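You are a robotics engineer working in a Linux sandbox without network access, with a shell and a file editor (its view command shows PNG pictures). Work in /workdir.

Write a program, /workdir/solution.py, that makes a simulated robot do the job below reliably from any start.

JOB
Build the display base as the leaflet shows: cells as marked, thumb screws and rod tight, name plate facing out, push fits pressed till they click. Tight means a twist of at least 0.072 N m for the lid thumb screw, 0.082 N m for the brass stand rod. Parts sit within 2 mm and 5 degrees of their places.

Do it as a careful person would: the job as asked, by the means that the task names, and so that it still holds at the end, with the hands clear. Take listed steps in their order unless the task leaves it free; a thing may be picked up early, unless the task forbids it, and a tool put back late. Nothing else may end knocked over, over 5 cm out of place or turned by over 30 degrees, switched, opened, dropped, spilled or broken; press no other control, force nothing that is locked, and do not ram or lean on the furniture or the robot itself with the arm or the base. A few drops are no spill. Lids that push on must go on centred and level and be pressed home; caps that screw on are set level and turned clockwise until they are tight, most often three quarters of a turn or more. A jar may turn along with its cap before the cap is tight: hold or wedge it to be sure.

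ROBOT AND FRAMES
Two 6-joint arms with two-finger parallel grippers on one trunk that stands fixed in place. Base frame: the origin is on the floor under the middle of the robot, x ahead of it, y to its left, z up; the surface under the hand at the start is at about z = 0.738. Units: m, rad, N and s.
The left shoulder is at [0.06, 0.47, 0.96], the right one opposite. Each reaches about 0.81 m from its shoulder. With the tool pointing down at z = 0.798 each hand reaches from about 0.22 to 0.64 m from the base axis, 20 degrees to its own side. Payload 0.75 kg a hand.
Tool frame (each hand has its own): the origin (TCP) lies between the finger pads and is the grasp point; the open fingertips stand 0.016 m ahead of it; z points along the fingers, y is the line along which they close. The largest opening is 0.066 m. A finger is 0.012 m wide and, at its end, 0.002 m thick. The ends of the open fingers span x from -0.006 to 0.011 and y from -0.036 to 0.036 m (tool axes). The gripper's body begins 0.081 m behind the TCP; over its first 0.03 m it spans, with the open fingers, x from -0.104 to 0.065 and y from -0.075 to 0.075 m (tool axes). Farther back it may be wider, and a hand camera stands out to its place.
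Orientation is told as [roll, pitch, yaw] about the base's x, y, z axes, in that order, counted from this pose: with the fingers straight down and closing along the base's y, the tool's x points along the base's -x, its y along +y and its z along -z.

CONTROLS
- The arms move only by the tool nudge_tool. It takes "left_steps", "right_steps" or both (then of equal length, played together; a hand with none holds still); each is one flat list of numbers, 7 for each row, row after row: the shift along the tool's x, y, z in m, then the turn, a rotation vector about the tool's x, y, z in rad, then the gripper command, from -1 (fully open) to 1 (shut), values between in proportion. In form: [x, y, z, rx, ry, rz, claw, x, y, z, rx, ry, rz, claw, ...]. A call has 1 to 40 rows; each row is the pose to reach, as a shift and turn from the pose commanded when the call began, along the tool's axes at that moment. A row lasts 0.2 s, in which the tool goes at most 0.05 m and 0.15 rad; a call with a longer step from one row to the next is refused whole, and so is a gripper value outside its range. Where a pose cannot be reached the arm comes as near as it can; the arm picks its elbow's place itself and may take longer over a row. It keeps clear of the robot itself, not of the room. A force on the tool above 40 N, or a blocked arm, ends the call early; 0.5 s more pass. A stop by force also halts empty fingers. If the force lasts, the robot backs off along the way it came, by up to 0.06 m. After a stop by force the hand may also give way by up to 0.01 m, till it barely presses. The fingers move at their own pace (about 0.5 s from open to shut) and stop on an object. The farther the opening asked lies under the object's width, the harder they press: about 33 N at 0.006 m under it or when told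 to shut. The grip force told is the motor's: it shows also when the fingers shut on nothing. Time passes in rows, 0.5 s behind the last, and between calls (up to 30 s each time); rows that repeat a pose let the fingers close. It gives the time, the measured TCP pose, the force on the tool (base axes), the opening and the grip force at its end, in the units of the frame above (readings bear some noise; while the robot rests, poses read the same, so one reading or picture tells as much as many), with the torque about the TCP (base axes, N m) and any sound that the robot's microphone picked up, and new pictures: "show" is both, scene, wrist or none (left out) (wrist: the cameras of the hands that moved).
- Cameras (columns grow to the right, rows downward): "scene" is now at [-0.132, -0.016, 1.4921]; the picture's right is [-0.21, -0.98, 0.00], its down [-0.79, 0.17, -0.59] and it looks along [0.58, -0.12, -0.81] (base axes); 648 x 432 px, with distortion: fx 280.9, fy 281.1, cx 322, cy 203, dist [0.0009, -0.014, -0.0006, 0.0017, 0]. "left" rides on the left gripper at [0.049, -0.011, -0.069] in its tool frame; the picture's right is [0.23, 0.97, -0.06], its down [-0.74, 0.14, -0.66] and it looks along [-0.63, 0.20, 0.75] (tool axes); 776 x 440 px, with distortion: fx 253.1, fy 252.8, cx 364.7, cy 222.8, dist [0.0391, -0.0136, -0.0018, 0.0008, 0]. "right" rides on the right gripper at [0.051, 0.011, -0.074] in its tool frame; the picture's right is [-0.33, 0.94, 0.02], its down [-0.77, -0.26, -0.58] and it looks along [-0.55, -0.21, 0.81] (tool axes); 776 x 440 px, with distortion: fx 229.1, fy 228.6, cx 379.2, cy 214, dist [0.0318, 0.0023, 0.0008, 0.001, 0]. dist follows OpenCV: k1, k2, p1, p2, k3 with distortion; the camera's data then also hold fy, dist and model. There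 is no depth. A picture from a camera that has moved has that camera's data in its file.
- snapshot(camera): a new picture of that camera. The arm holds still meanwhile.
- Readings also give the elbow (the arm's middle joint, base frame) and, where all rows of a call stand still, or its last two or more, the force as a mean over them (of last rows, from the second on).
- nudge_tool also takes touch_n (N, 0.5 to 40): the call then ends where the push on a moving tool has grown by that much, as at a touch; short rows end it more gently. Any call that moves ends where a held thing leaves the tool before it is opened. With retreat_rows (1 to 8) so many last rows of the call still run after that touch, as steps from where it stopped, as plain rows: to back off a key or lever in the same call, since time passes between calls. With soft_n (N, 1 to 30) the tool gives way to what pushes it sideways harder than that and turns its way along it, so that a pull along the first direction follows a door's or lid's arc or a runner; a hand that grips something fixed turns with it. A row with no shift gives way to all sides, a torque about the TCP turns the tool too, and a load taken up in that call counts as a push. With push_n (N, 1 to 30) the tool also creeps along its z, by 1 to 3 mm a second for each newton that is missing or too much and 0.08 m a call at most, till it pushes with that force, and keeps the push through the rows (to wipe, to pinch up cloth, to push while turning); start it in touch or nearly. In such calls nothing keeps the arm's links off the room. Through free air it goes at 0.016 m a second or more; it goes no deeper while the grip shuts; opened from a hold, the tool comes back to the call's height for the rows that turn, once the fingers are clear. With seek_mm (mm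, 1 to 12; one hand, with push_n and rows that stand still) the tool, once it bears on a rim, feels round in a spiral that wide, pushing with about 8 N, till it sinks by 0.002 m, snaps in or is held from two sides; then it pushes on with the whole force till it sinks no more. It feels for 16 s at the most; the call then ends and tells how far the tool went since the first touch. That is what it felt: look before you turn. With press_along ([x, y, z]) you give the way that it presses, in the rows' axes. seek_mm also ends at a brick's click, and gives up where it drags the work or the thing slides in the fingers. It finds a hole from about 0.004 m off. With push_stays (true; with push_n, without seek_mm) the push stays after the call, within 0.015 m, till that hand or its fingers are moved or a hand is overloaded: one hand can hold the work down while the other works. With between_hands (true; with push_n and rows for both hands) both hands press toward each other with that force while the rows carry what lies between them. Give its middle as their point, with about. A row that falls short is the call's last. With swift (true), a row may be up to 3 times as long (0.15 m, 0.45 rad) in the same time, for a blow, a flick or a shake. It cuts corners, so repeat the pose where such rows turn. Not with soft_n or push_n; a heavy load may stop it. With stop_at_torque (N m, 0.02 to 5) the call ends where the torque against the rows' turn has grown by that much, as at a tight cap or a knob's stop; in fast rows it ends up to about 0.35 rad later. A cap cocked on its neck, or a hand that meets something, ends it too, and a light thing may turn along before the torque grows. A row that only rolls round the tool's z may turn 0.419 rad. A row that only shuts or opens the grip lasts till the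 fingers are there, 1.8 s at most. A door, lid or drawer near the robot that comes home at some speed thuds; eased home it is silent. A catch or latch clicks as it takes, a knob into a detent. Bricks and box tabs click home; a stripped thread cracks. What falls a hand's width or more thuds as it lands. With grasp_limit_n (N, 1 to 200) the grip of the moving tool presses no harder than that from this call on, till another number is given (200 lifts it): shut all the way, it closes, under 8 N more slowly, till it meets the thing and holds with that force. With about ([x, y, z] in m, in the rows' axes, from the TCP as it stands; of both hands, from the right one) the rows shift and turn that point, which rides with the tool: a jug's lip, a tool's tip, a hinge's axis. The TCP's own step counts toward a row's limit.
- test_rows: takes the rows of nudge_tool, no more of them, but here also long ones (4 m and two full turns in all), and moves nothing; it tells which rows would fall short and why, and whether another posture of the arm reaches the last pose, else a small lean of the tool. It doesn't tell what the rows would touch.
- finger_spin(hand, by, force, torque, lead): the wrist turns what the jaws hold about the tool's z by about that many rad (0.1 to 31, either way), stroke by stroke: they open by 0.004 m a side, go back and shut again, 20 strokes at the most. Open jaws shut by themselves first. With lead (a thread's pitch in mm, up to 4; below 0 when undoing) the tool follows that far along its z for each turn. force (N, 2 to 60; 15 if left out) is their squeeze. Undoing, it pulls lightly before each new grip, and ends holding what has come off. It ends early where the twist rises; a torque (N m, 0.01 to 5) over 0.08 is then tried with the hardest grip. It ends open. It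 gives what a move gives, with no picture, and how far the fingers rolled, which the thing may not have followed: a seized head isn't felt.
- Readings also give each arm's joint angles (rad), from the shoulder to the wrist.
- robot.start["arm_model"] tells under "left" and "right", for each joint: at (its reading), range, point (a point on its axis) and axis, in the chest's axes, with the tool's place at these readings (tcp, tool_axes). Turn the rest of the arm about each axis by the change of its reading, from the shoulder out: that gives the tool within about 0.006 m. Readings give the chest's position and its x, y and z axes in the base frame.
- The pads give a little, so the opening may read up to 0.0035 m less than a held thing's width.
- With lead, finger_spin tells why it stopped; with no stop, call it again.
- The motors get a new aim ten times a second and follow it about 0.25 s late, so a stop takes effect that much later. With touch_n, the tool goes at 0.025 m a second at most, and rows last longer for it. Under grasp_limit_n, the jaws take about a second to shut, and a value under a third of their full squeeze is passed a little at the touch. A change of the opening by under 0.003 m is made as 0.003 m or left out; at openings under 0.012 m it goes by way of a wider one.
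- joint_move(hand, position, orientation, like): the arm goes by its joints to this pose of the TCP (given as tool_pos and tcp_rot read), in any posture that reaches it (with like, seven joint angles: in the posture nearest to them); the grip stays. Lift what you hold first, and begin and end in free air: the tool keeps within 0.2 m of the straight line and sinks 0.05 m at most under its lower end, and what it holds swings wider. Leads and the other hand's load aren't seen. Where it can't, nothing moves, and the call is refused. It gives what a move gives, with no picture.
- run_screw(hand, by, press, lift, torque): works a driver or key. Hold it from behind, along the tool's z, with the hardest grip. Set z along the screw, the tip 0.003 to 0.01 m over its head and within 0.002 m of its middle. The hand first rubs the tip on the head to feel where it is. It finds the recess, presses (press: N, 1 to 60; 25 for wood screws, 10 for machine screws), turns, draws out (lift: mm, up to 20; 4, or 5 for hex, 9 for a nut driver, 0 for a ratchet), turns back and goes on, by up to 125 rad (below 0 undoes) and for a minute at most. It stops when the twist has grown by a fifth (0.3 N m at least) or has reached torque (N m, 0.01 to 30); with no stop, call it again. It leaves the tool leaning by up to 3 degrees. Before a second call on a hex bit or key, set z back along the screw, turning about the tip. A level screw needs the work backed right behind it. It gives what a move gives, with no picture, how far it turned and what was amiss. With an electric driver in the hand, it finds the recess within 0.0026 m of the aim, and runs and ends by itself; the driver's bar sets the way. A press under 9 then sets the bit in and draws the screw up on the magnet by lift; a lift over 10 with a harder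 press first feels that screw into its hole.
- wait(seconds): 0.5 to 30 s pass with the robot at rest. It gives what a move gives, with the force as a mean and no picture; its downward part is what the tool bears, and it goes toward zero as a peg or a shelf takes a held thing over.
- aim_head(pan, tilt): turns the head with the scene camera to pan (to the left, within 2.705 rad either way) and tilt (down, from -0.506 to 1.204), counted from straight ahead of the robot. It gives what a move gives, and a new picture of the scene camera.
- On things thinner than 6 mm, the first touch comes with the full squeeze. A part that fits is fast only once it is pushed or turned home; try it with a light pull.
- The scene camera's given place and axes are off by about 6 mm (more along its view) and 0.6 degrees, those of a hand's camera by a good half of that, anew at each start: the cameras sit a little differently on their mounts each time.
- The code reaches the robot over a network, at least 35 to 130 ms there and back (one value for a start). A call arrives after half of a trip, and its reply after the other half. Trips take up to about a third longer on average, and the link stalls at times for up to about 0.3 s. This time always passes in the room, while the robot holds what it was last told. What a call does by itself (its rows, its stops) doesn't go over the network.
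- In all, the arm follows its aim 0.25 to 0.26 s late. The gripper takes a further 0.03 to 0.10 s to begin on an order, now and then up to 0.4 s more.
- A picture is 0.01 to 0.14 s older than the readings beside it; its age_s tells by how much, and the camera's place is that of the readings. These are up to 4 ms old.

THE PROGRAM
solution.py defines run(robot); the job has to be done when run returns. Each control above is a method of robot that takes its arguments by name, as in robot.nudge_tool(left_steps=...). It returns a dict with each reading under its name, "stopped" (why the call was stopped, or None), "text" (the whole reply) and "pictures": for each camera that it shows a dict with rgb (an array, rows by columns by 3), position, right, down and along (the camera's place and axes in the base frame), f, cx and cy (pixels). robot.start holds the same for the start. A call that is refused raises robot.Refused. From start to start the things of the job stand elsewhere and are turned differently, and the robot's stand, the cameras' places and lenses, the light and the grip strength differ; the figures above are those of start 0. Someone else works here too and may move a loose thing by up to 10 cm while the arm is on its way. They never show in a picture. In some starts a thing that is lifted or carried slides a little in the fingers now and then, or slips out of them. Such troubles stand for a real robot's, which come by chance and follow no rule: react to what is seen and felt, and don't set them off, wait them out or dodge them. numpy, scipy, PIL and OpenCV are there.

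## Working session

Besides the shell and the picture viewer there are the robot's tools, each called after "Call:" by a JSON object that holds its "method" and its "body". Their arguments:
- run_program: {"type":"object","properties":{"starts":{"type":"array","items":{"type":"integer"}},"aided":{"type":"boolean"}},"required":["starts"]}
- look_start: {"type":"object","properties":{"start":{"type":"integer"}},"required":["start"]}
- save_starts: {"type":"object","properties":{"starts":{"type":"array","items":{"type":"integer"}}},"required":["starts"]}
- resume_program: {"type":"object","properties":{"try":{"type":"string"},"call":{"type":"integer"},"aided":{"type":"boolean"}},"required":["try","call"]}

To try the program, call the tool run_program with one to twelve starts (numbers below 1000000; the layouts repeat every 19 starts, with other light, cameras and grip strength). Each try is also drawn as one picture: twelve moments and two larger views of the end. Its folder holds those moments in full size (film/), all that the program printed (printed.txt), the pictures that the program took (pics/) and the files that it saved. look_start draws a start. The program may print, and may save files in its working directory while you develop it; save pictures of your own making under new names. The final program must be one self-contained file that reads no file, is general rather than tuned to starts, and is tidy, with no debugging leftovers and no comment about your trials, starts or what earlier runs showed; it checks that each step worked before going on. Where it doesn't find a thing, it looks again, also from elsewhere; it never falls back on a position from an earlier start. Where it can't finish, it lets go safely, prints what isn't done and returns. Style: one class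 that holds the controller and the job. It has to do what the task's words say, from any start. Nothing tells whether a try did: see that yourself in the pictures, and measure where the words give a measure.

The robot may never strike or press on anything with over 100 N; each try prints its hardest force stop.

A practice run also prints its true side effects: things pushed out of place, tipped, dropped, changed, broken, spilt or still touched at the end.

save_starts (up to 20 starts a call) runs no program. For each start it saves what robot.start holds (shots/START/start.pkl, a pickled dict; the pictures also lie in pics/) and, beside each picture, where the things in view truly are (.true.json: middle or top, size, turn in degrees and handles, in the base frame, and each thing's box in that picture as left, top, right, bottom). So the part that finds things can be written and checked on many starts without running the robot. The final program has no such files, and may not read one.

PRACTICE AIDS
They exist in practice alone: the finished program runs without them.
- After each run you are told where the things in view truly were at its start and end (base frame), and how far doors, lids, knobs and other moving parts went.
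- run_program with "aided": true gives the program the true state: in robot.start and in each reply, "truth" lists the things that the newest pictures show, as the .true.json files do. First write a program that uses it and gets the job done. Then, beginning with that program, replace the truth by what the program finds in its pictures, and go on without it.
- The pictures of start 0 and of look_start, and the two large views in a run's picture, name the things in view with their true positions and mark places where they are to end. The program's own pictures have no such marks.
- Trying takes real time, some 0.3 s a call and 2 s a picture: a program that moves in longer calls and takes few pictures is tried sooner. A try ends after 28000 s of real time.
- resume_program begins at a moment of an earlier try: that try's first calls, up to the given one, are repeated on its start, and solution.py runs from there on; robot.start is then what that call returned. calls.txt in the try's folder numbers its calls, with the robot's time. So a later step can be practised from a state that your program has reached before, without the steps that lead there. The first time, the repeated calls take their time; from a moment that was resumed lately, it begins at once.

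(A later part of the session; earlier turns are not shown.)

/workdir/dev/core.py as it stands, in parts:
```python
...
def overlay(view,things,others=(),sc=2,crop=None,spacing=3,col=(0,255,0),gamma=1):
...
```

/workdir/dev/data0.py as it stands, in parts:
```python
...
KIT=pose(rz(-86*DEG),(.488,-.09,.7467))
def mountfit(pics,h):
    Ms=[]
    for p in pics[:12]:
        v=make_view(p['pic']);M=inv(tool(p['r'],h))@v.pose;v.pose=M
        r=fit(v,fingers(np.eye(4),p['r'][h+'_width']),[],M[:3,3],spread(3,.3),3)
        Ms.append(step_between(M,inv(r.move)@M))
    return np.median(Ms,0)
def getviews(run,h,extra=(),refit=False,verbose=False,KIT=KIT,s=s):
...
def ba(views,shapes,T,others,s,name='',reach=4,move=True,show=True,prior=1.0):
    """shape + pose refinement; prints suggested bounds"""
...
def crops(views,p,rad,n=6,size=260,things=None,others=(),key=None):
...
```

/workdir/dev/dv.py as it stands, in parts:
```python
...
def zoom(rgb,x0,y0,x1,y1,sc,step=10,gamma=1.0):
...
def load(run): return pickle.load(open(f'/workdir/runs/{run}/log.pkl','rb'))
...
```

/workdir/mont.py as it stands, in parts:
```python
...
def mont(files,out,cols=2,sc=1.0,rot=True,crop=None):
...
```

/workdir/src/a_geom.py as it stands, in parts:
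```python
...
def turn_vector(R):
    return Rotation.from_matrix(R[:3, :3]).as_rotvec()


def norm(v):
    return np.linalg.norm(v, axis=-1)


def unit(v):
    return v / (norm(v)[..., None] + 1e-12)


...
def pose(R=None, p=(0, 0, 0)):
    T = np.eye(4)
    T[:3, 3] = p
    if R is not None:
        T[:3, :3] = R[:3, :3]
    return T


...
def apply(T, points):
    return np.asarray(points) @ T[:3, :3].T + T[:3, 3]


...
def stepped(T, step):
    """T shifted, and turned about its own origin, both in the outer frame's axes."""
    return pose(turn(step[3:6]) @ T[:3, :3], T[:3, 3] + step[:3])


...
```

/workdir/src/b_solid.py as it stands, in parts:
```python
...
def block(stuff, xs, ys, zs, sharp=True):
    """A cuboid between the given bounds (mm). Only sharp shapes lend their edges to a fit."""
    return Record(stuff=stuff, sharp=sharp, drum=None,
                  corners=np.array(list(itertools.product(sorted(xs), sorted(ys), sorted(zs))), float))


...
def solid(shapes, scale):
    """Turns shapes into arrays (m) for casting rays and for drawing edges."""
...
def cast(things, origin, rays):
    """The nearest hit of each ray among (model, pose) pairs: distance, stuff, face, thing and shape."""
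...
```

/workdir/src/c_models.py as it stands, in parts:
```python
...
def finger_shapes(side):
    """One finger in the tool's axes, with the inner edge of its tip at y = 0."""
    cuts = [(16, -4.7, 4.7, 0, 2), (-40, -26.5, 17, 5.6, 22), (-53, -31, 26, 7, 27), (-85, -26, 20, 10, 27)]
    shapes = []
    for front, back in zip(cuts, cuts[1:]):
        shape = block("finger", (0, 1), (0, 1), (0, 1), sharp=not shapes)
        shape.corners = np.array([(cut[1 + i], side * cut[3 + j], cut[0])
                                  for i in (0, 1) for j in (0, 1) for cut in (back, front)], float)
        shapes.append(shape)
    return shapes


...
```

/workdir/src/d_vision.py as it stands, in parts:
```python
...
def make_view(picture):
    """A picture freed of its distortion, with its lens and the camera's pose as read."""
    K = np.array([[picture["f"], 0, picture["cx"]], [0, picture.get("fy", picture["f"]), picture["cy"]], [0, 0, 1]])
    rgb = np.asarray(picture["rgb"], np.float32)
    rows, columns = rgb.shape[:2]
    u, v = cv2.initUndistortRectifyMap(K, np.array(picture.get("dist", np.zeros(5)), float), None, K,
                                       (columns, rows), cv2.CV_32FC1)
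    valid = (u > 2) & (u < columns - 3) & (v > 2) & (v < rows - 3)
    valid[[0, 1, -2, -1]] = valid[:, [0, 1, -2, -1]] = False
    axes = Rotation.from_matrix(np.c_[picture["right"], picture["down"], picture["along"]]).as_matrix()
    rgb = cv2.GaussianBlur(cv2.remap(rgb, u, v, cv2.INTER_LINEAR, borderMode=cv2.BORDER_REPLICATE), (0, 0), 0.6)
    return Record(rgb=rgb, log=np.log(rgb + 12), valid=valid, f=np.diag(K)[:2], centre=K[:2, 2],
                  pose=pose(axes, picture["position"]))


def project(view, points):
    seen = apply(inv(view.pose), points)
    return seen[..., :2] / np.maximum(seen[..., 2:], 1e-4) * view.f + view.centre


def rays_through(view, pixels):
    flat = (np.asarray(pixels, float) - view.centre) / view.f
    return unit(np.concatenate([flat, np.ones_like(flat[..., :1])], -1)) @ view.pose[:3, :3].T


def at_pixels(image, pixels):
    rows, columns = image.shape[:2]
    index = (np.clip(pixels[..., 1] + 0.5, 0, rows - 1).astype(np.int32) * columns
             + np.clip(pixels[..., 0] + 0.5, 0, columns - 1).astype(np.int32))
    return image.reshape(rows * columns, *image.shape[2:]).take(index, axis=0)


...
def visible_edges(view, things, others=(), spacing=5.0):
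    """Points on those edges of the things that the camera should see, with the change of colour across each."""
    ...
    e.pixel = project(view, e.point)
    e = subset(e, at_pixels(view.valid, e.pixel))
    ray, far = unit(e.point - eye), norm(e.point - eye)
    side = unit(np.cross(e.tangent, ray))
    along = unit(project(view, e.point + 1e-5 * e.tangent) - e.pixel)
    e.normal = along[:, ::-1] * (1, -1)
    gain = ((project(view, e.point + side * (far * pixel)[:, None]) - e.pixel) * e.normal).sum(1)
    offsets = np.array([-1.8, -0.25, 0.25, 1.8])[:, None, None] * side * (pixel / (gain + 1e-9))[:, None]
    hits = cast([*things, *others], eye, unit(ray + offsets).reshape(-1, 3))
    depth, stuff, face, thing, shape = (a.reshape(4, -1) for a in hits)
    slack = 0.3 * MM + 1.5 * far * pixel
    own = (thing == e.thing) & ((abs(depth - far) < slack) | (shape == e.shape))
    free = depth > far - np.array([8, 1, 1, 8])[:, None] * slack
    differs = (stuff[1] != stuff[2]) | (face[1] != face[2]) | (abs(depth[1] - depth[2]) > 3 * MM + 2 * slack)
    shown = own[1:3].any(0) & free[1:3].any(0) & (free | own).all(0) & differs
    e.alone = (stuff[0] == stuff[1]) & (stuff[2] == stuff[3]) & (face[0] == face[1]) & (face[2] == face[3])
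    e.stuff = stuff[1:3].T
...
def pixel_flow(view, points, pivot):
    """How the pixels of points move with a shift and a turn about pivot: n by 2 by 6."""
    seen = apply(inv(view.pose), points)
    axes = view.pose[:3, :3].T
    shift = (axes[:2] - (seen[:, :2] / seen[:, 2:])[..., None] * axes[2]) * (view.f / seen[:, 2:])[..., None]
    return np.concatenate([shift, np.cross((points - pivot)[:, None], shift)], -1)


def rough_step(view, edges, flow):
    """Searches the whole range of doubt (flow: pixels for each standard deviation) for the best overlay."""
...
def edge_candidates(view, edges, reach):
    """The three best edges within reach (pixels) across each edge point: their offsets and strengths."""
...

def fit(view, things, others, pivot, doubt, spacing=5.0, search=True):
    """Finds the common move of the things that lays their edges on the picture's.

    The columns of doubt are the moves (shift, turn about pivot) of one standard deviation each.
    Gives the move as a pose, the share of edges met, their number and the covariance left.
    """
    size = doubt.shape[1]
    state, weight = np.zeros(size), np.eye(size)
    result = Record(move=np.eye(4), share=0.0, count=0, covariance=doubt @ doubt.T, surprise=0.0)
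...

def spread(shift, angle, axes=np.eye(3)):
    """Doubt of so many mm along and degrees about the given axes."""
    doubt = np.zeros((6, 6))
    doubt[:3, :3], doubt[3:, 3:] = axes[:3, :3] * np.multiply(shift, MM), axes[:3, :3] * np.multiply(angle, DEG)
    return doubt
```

View /workdir/tmp/a.png

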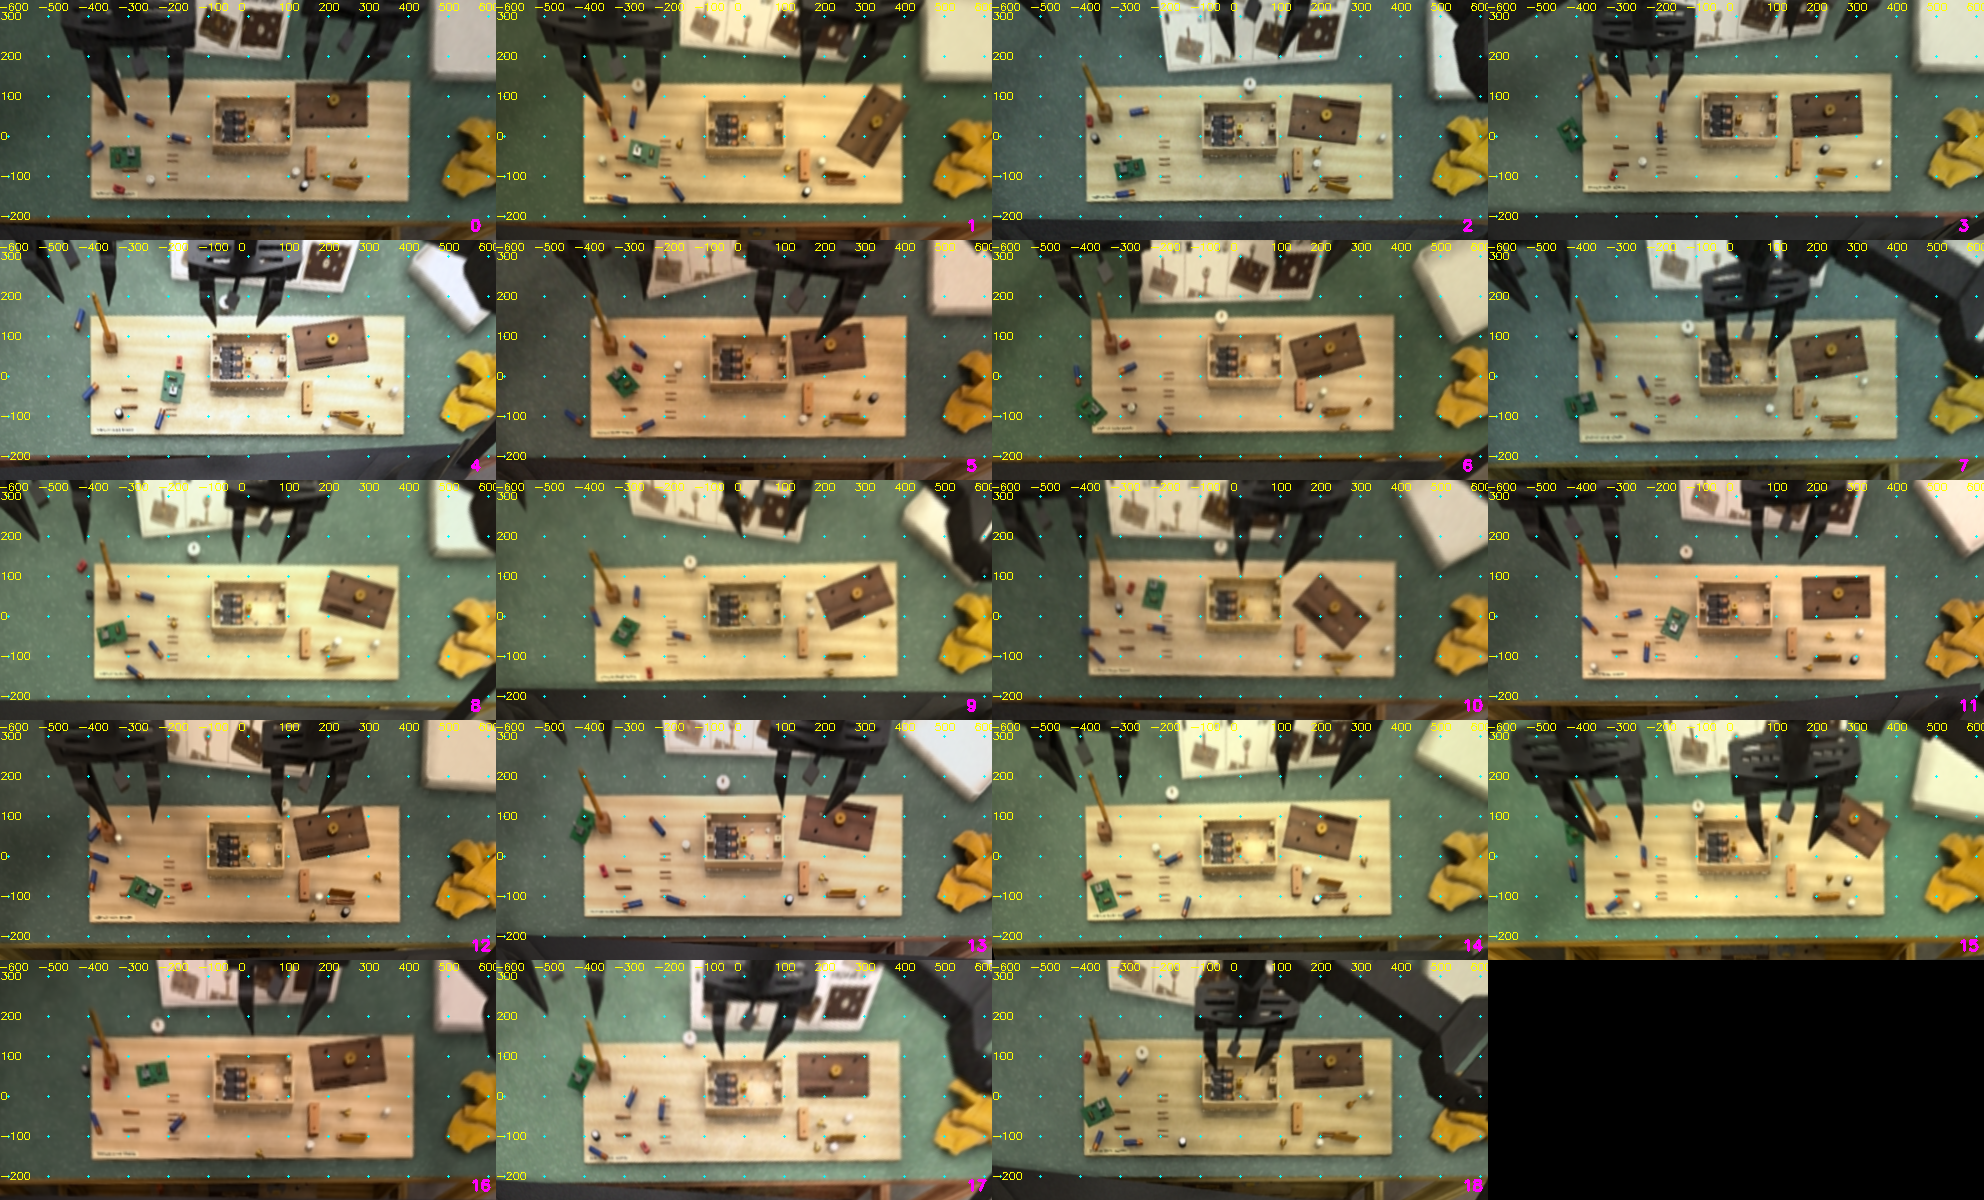

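```bash
cd /workdir && export OMP_NUM_THREADS=1 OPENBLAS_NUM_THREADS=1 && cat > tmp/lay2.py <<'E'
import sys; sys.path.insert(0,'/workdir/dev')
from data0 import *
import json,collections
for st in range(19):
    tr={t['name']:t for c in ('scene','left','right') for t in json.load(open(f'/workdir/shots/{st}/pics/000_{c}.true.json'))['things']}
    b=tr['display base box'];ss=tr['display base board']['size'][0]/.8
    K=pose(rz(b['yaw']*DEG),(*b['centre'][:2],b['foot_top_z'][0]));t=tr['brass stand rod']
    print(st,(apply(inv(K),t['centre'])/MM/ss).round(),t['tilt'],end=' | ')
V=getviews('004_start0','right')+getviews('006_start0','left')
c=crops(V,np.array([.75,.03,.85]),.3,6,420,key=lambda d:1)
idx=[i for i,v in enumerate(V) if at_pixels(v.valid,project(v,np.array([.74,.03,.83])))];print(idx)
sc=make_view(pickle.load(open(f'/workdir/shots/14/start.pkl','rb'))['pictures']['scene'])
mont([zoom(sc.rgb.astype(np.uint8),130,0,430,200,3,20)]+[overlay(V[i],[],sc=1) for i in idx[:3]],'/workdir/tmp/a.png',2,1,False)
E
python3 tmp/lay2.py; grep -il leaflet runs/*/* 2>/dev/null | head
```

```text
0 [-344.   53.   69.] 0 | 1 [-335.   25.   67.] 0 | 2 [-345.   48.   69.] 0 | 3 [-344.   52.   68.] 0 | 4 [-346.   50.   69.] 0 | 5 [-345.   51.   69.] 0 | 6 [-345.   48.   69.] 0 | 7 [-345.   49.   69.] 0 | 8 [-344.   50.   69.] 0 | 9 [-346.   47.   69.] 0 | 10 [-345.   52.   70.] 0 | 11 [-345.   48.   70.] 0 | 12 [-345.   49.   69.] 0 | 13 [-345.   49.   68.] 0 | 14 [-337.   69.   69.] 3 | 15 [-345.   49.   69.] 0 | 16 [-345.   51.   69.] 0 | 17 [-344.   50.   69.] 0 | 18 [-345.   52.   69.] 0 | [2, 11, 12, 13, 14, 24, 25, 27, 31, 33, 77, 82, 84, 102, 103, 104]
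runs/003_start0/log.pkl
runs/006_start0/log.pkl
```

View /workdir/tmp/a.png

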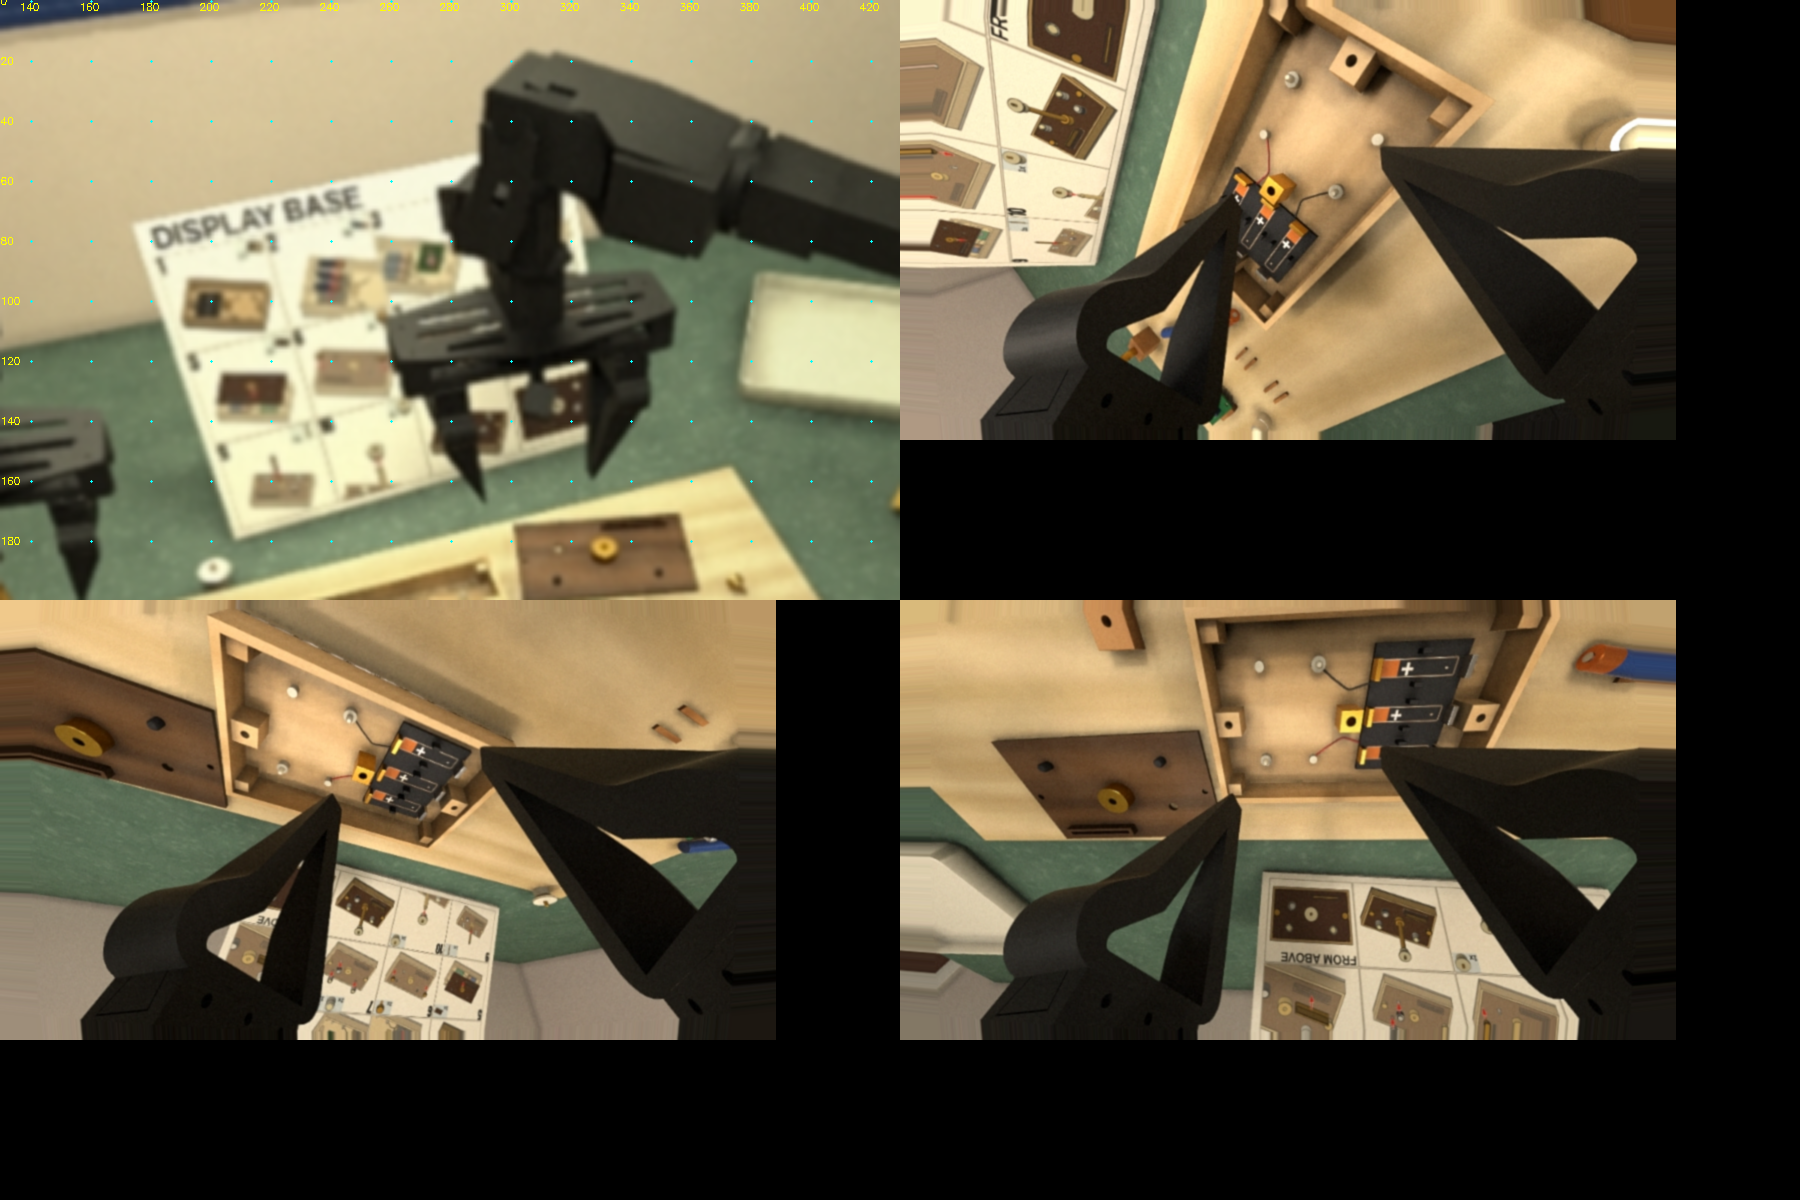

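```bash
cd /workdir && export OMP_NUM_THREADS=1 OPENBLAS_NUM_THREADS=1 && python3 - <<'E'
p='src/d_vision.py';t=open(p).read()
t=t.replace('''                  pose=pose(axes, picture["position"]))''','''                  pose=pose(axes, picture["position"]), cover=[])''')
t=t.replace("hits = cast([*things, *others], eye,","hits = cast([*things, *others, *view.cover], eye,")
t=t.replace('''"""A picture freed of its distortion, with its lens and the camera's pose as read."""''','''"""A picture freed of its distortion, with its lens, the camera's pose and the things that cover part of it."""''')
a=t.index('def fit(');b=t.index('def spread(')
t=t[:a]+'''def fit(views, things, others, pivot, doubt, spacing=4.0, search=True):
    """Finds the common move of the things that lays their edges on those of the pictures.

    The columns of doubt are the moves (shift, turn about pivot) of one standard deviation each; the search
    over their whole range uses the first view. Gives the move as a pose, the share of edges met, their
    number and the covariance left.
    """
    size = doubt.shape[1]
    state, weight = np.zeros(size), np.eye(size)
    result = Record(move=np.eye(4), share=0.0, count=0, covariance=doubt @ doubt.T, surprise=0.0)
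    for reach, blurs in ((0, ()), (6, (3.0, 2.2, 1.6, 1.2)), (3, (1.2, 0.9, 0.7, 0.7)))[0 if search else 1:]:
        placed = [(model, result.move @ T) for model, T in things]
        seen = [(view, visible_edges(view, placed, others, spacing)) for view in (views if reach else views[:1])]
        seen = [(view, edges, pixel_flow(view, edges.point, apply(result.move, pivot)) @ doubt)
                for view, edges in seen if len(edges.pixel) >= 6]
        if not seen:
            result.share = 0.0
            return result
        if not reach:
            state = rough_step(*seen[0])
        else:
            rows = [(np.einsum("nk,nkp->np", edges.normal, flow), edges.alone, *edge_candidates(view, edges, reach))
                    for view, edges, flow in seen]
            across, alone, offsets, strengths = map(np.concatenate, zip(*rows))
            offsets += (across @ state)[:, None]
            for blur in blurs:
                misses = offsets - (across @ state)[:, None]
                belief = strengths * np.exp(-0.5 * (misses / blur) ** 2)
                belief *= (np.where(alone, 1, 0.3) / (belief.sum(1) + 0.25) / (1.5 * blur) ** 2)[:, None]
                weight = (across.T * belief.sum(1)) @ across + np.eye(size)
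                state = state + np.linalg.solve(weight, across.T @ (belief * misses).sum(1) - state)
            met = ((abs(offsets - (across @ state)[:, None]) < 1.2) * np.minimum(2.5 * strengths, 1)).max(1)
            result.share, result.count = met.mean(), len(met)
        result.move = stepped(pose(p=pivot), doubt @ state) @ pose(p=-pivot)
    result.covariance, result.surprise = doubt @ np.linalg.inv(weight) @ doubt.T, float(norm(state))
    return result


'''+t[b:]
open(p,'w').write(t)
p='src/c_models.py';t=open(p).read()
t=t.replace("cuts = [(16, -4.7, 4.7, 0, 2), (-40, -26.5, 17, 5.6, 22), (-53, -31, 26, 7, 27), (-85, -26, 20, 10, 27)]",
"cuts = [(15.2, -0.9, 8.5, 0, 2), (-40.8, -22.3, 21.2, 5.6, 22), (-54, -27, 30, 7, 27), (-86, -21, 25, 10, 27)]")
open(p,'w').write(t)
t=open('dev/data0.py').read().replace('r=fit(v,','r=fit([v],');open('dev/data0.py','w').write(t)
E
cat > tmp/lay3.py <<'E'
import sys; sys.path.insert(0,'/workdir/dev')
from core import *
import json
np.set_printoptions(precision=3,suppress=True,linewidth=170)
for p in load('006_start0')['pics']:
    t=[t for t in p['truth'] if 'leaflet' in t['name'] or 'dust' in t['name'] or 'tray' in t['name']]
    if len(t)>2: print(t);break
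from scipy.optimize import least_squares
v=make_view(pickle.load(open(f'/workdir/shots/14/start.pkl','rb'))['pictures']['scene'])
tr={t['name']:t for t in json.load(open(f'/workdir/shots/14/pics/000_scene.true.json'))['things']};z=tr['display base board']['foot_top_z'][0]
def on(px):
    r=rays_through(v,px);return v.pose[:3,3]+r*(z-v.pose[2,3])/r[2]
a=on([208,179]);b=on([320,147]);x=unit(b-a);r=rays_through(v,[174,74.5]);t=v.pose[:3,3]+r*((a-v.pose[:3,3])@x)/(r@x);print(a,b,t,norm(t-a),np.degrees(np.arccos(unit(t-a)[2])),tr['display base board']['size'][0]/.8)
for st in (2,6):
    v=make_view(pickle.load(open(f'/workdir/shots/{st}/start.pkl','rb'))['pictures']['scene'])
    cv2.imwrite(f'/workdir/tmp/l{st}.png',zoom(v.rgb.astype(np.uint8),150,0,450,200,3,20))
mont(['/workdir/tmp/l2.png','/workdir/tmp/l6.png'],'/workdir/tmp/a.png',2,1,False)
E
python3 tmp/lay3.py
```

```text
[0.665 0.045 0.735] [ 0.699 -0.323  0.735] [0.604 0.04  1.106] 0.375858612450097 9.464625504996896 0.9475
```

```bash
cd /workdir && export OMP_NUM_THREADS=1 OPENBLAS_NUM_THREADS=1 && cat > tmp/lay3.py <<'E'
import sys; sys.path.insert(0,'/workdir/dev')
from data0 import *
np.set_printoptions(precision=3,suppress=True,linewidth=170)
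d={}
for p in load('006_start0')['pics']:
    for t in p['truth']: d[t['name']]=t
for k in d:
    if k.split()[-1] not in 'lid plate cell board module screw cap lamp rod mount box'.split(): print(d[k])
V=getviews('006_start0','left')[:8]+getviews('006_start0','left')[25:26]+[v for i,v in enumerate(getviews('004_start0','right')) if i in (2,11,12,13,14,24,25,27)]
for lean in (15,20,25,30):
    sh=[block('white',(-190,190),(0,3),(0,290))];L=solid(sh,s);T=KIT@pose(rx(-lean*DEG),(-.1,.195,-.009))
    for k in range(3):
        r=fit(V[7:]+V[:7],[(L,T)],[],T[:3,3],spread((20,15,2),(4,0,5),KIT)/(1+2*k));T=r.move@T
    print(lean,r.share,(inv(KIT)@T)[:3,3],turn_vector(inv(KIT)@T)/DEG)
ba(V,sh,T,[],s,reach=10,prior=5)
mont([overlay(v,[(L,T)],sc=1,col=(0,0,255),spacing=1) for v in V[5:9]],'/workdir/tmp/a.png',2,1,True)
E
python3 tmp/lay3.py
```

```text
{'name': 'yellow duster', 'centre': [0.462, -0.672, 0.757], 'corners': [[0.383, -0.592, 0.74], [0.422, -0.764, 0.755], [0.559, -0.713, 0.739], [0.536, -0.603, 0.739]], 'top_z': 0.798, 'own_corners': [[0.536, -0.603, 0.739], [0.559, -0.713, 0.739], [0.443, -0.632, 0.778], [0.399, -0.566, 0.739]], 'lies_open': 0.23}
{'name': 'display base leaflet', 'centre': [0.773, 0.057, 0.871], 'size': [0.42, 0.193, 0.265], 'yaw': -90.0, 'tilt': 0, 'foot_top_z': [0.738, 1.003]}
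15 0.5527695619785833 [-0.145  0.199 -0.005] [-14.316   0.578  -4.245]
20 0.7699429733648486 [-0.108  0.199 -0.006] [-31.096   0.851  -4.473]
25 0.722150532488886 [-0.104  0.199 -0.006] [-31.918   0.958  -4.169]
30 0.7020845772606733 [-0.103  0.199 -0.006] [-32.405   1.131  -3.943]

   block white -187.40 189.29 -1.36 -1.2? -0.04 285.6?
```

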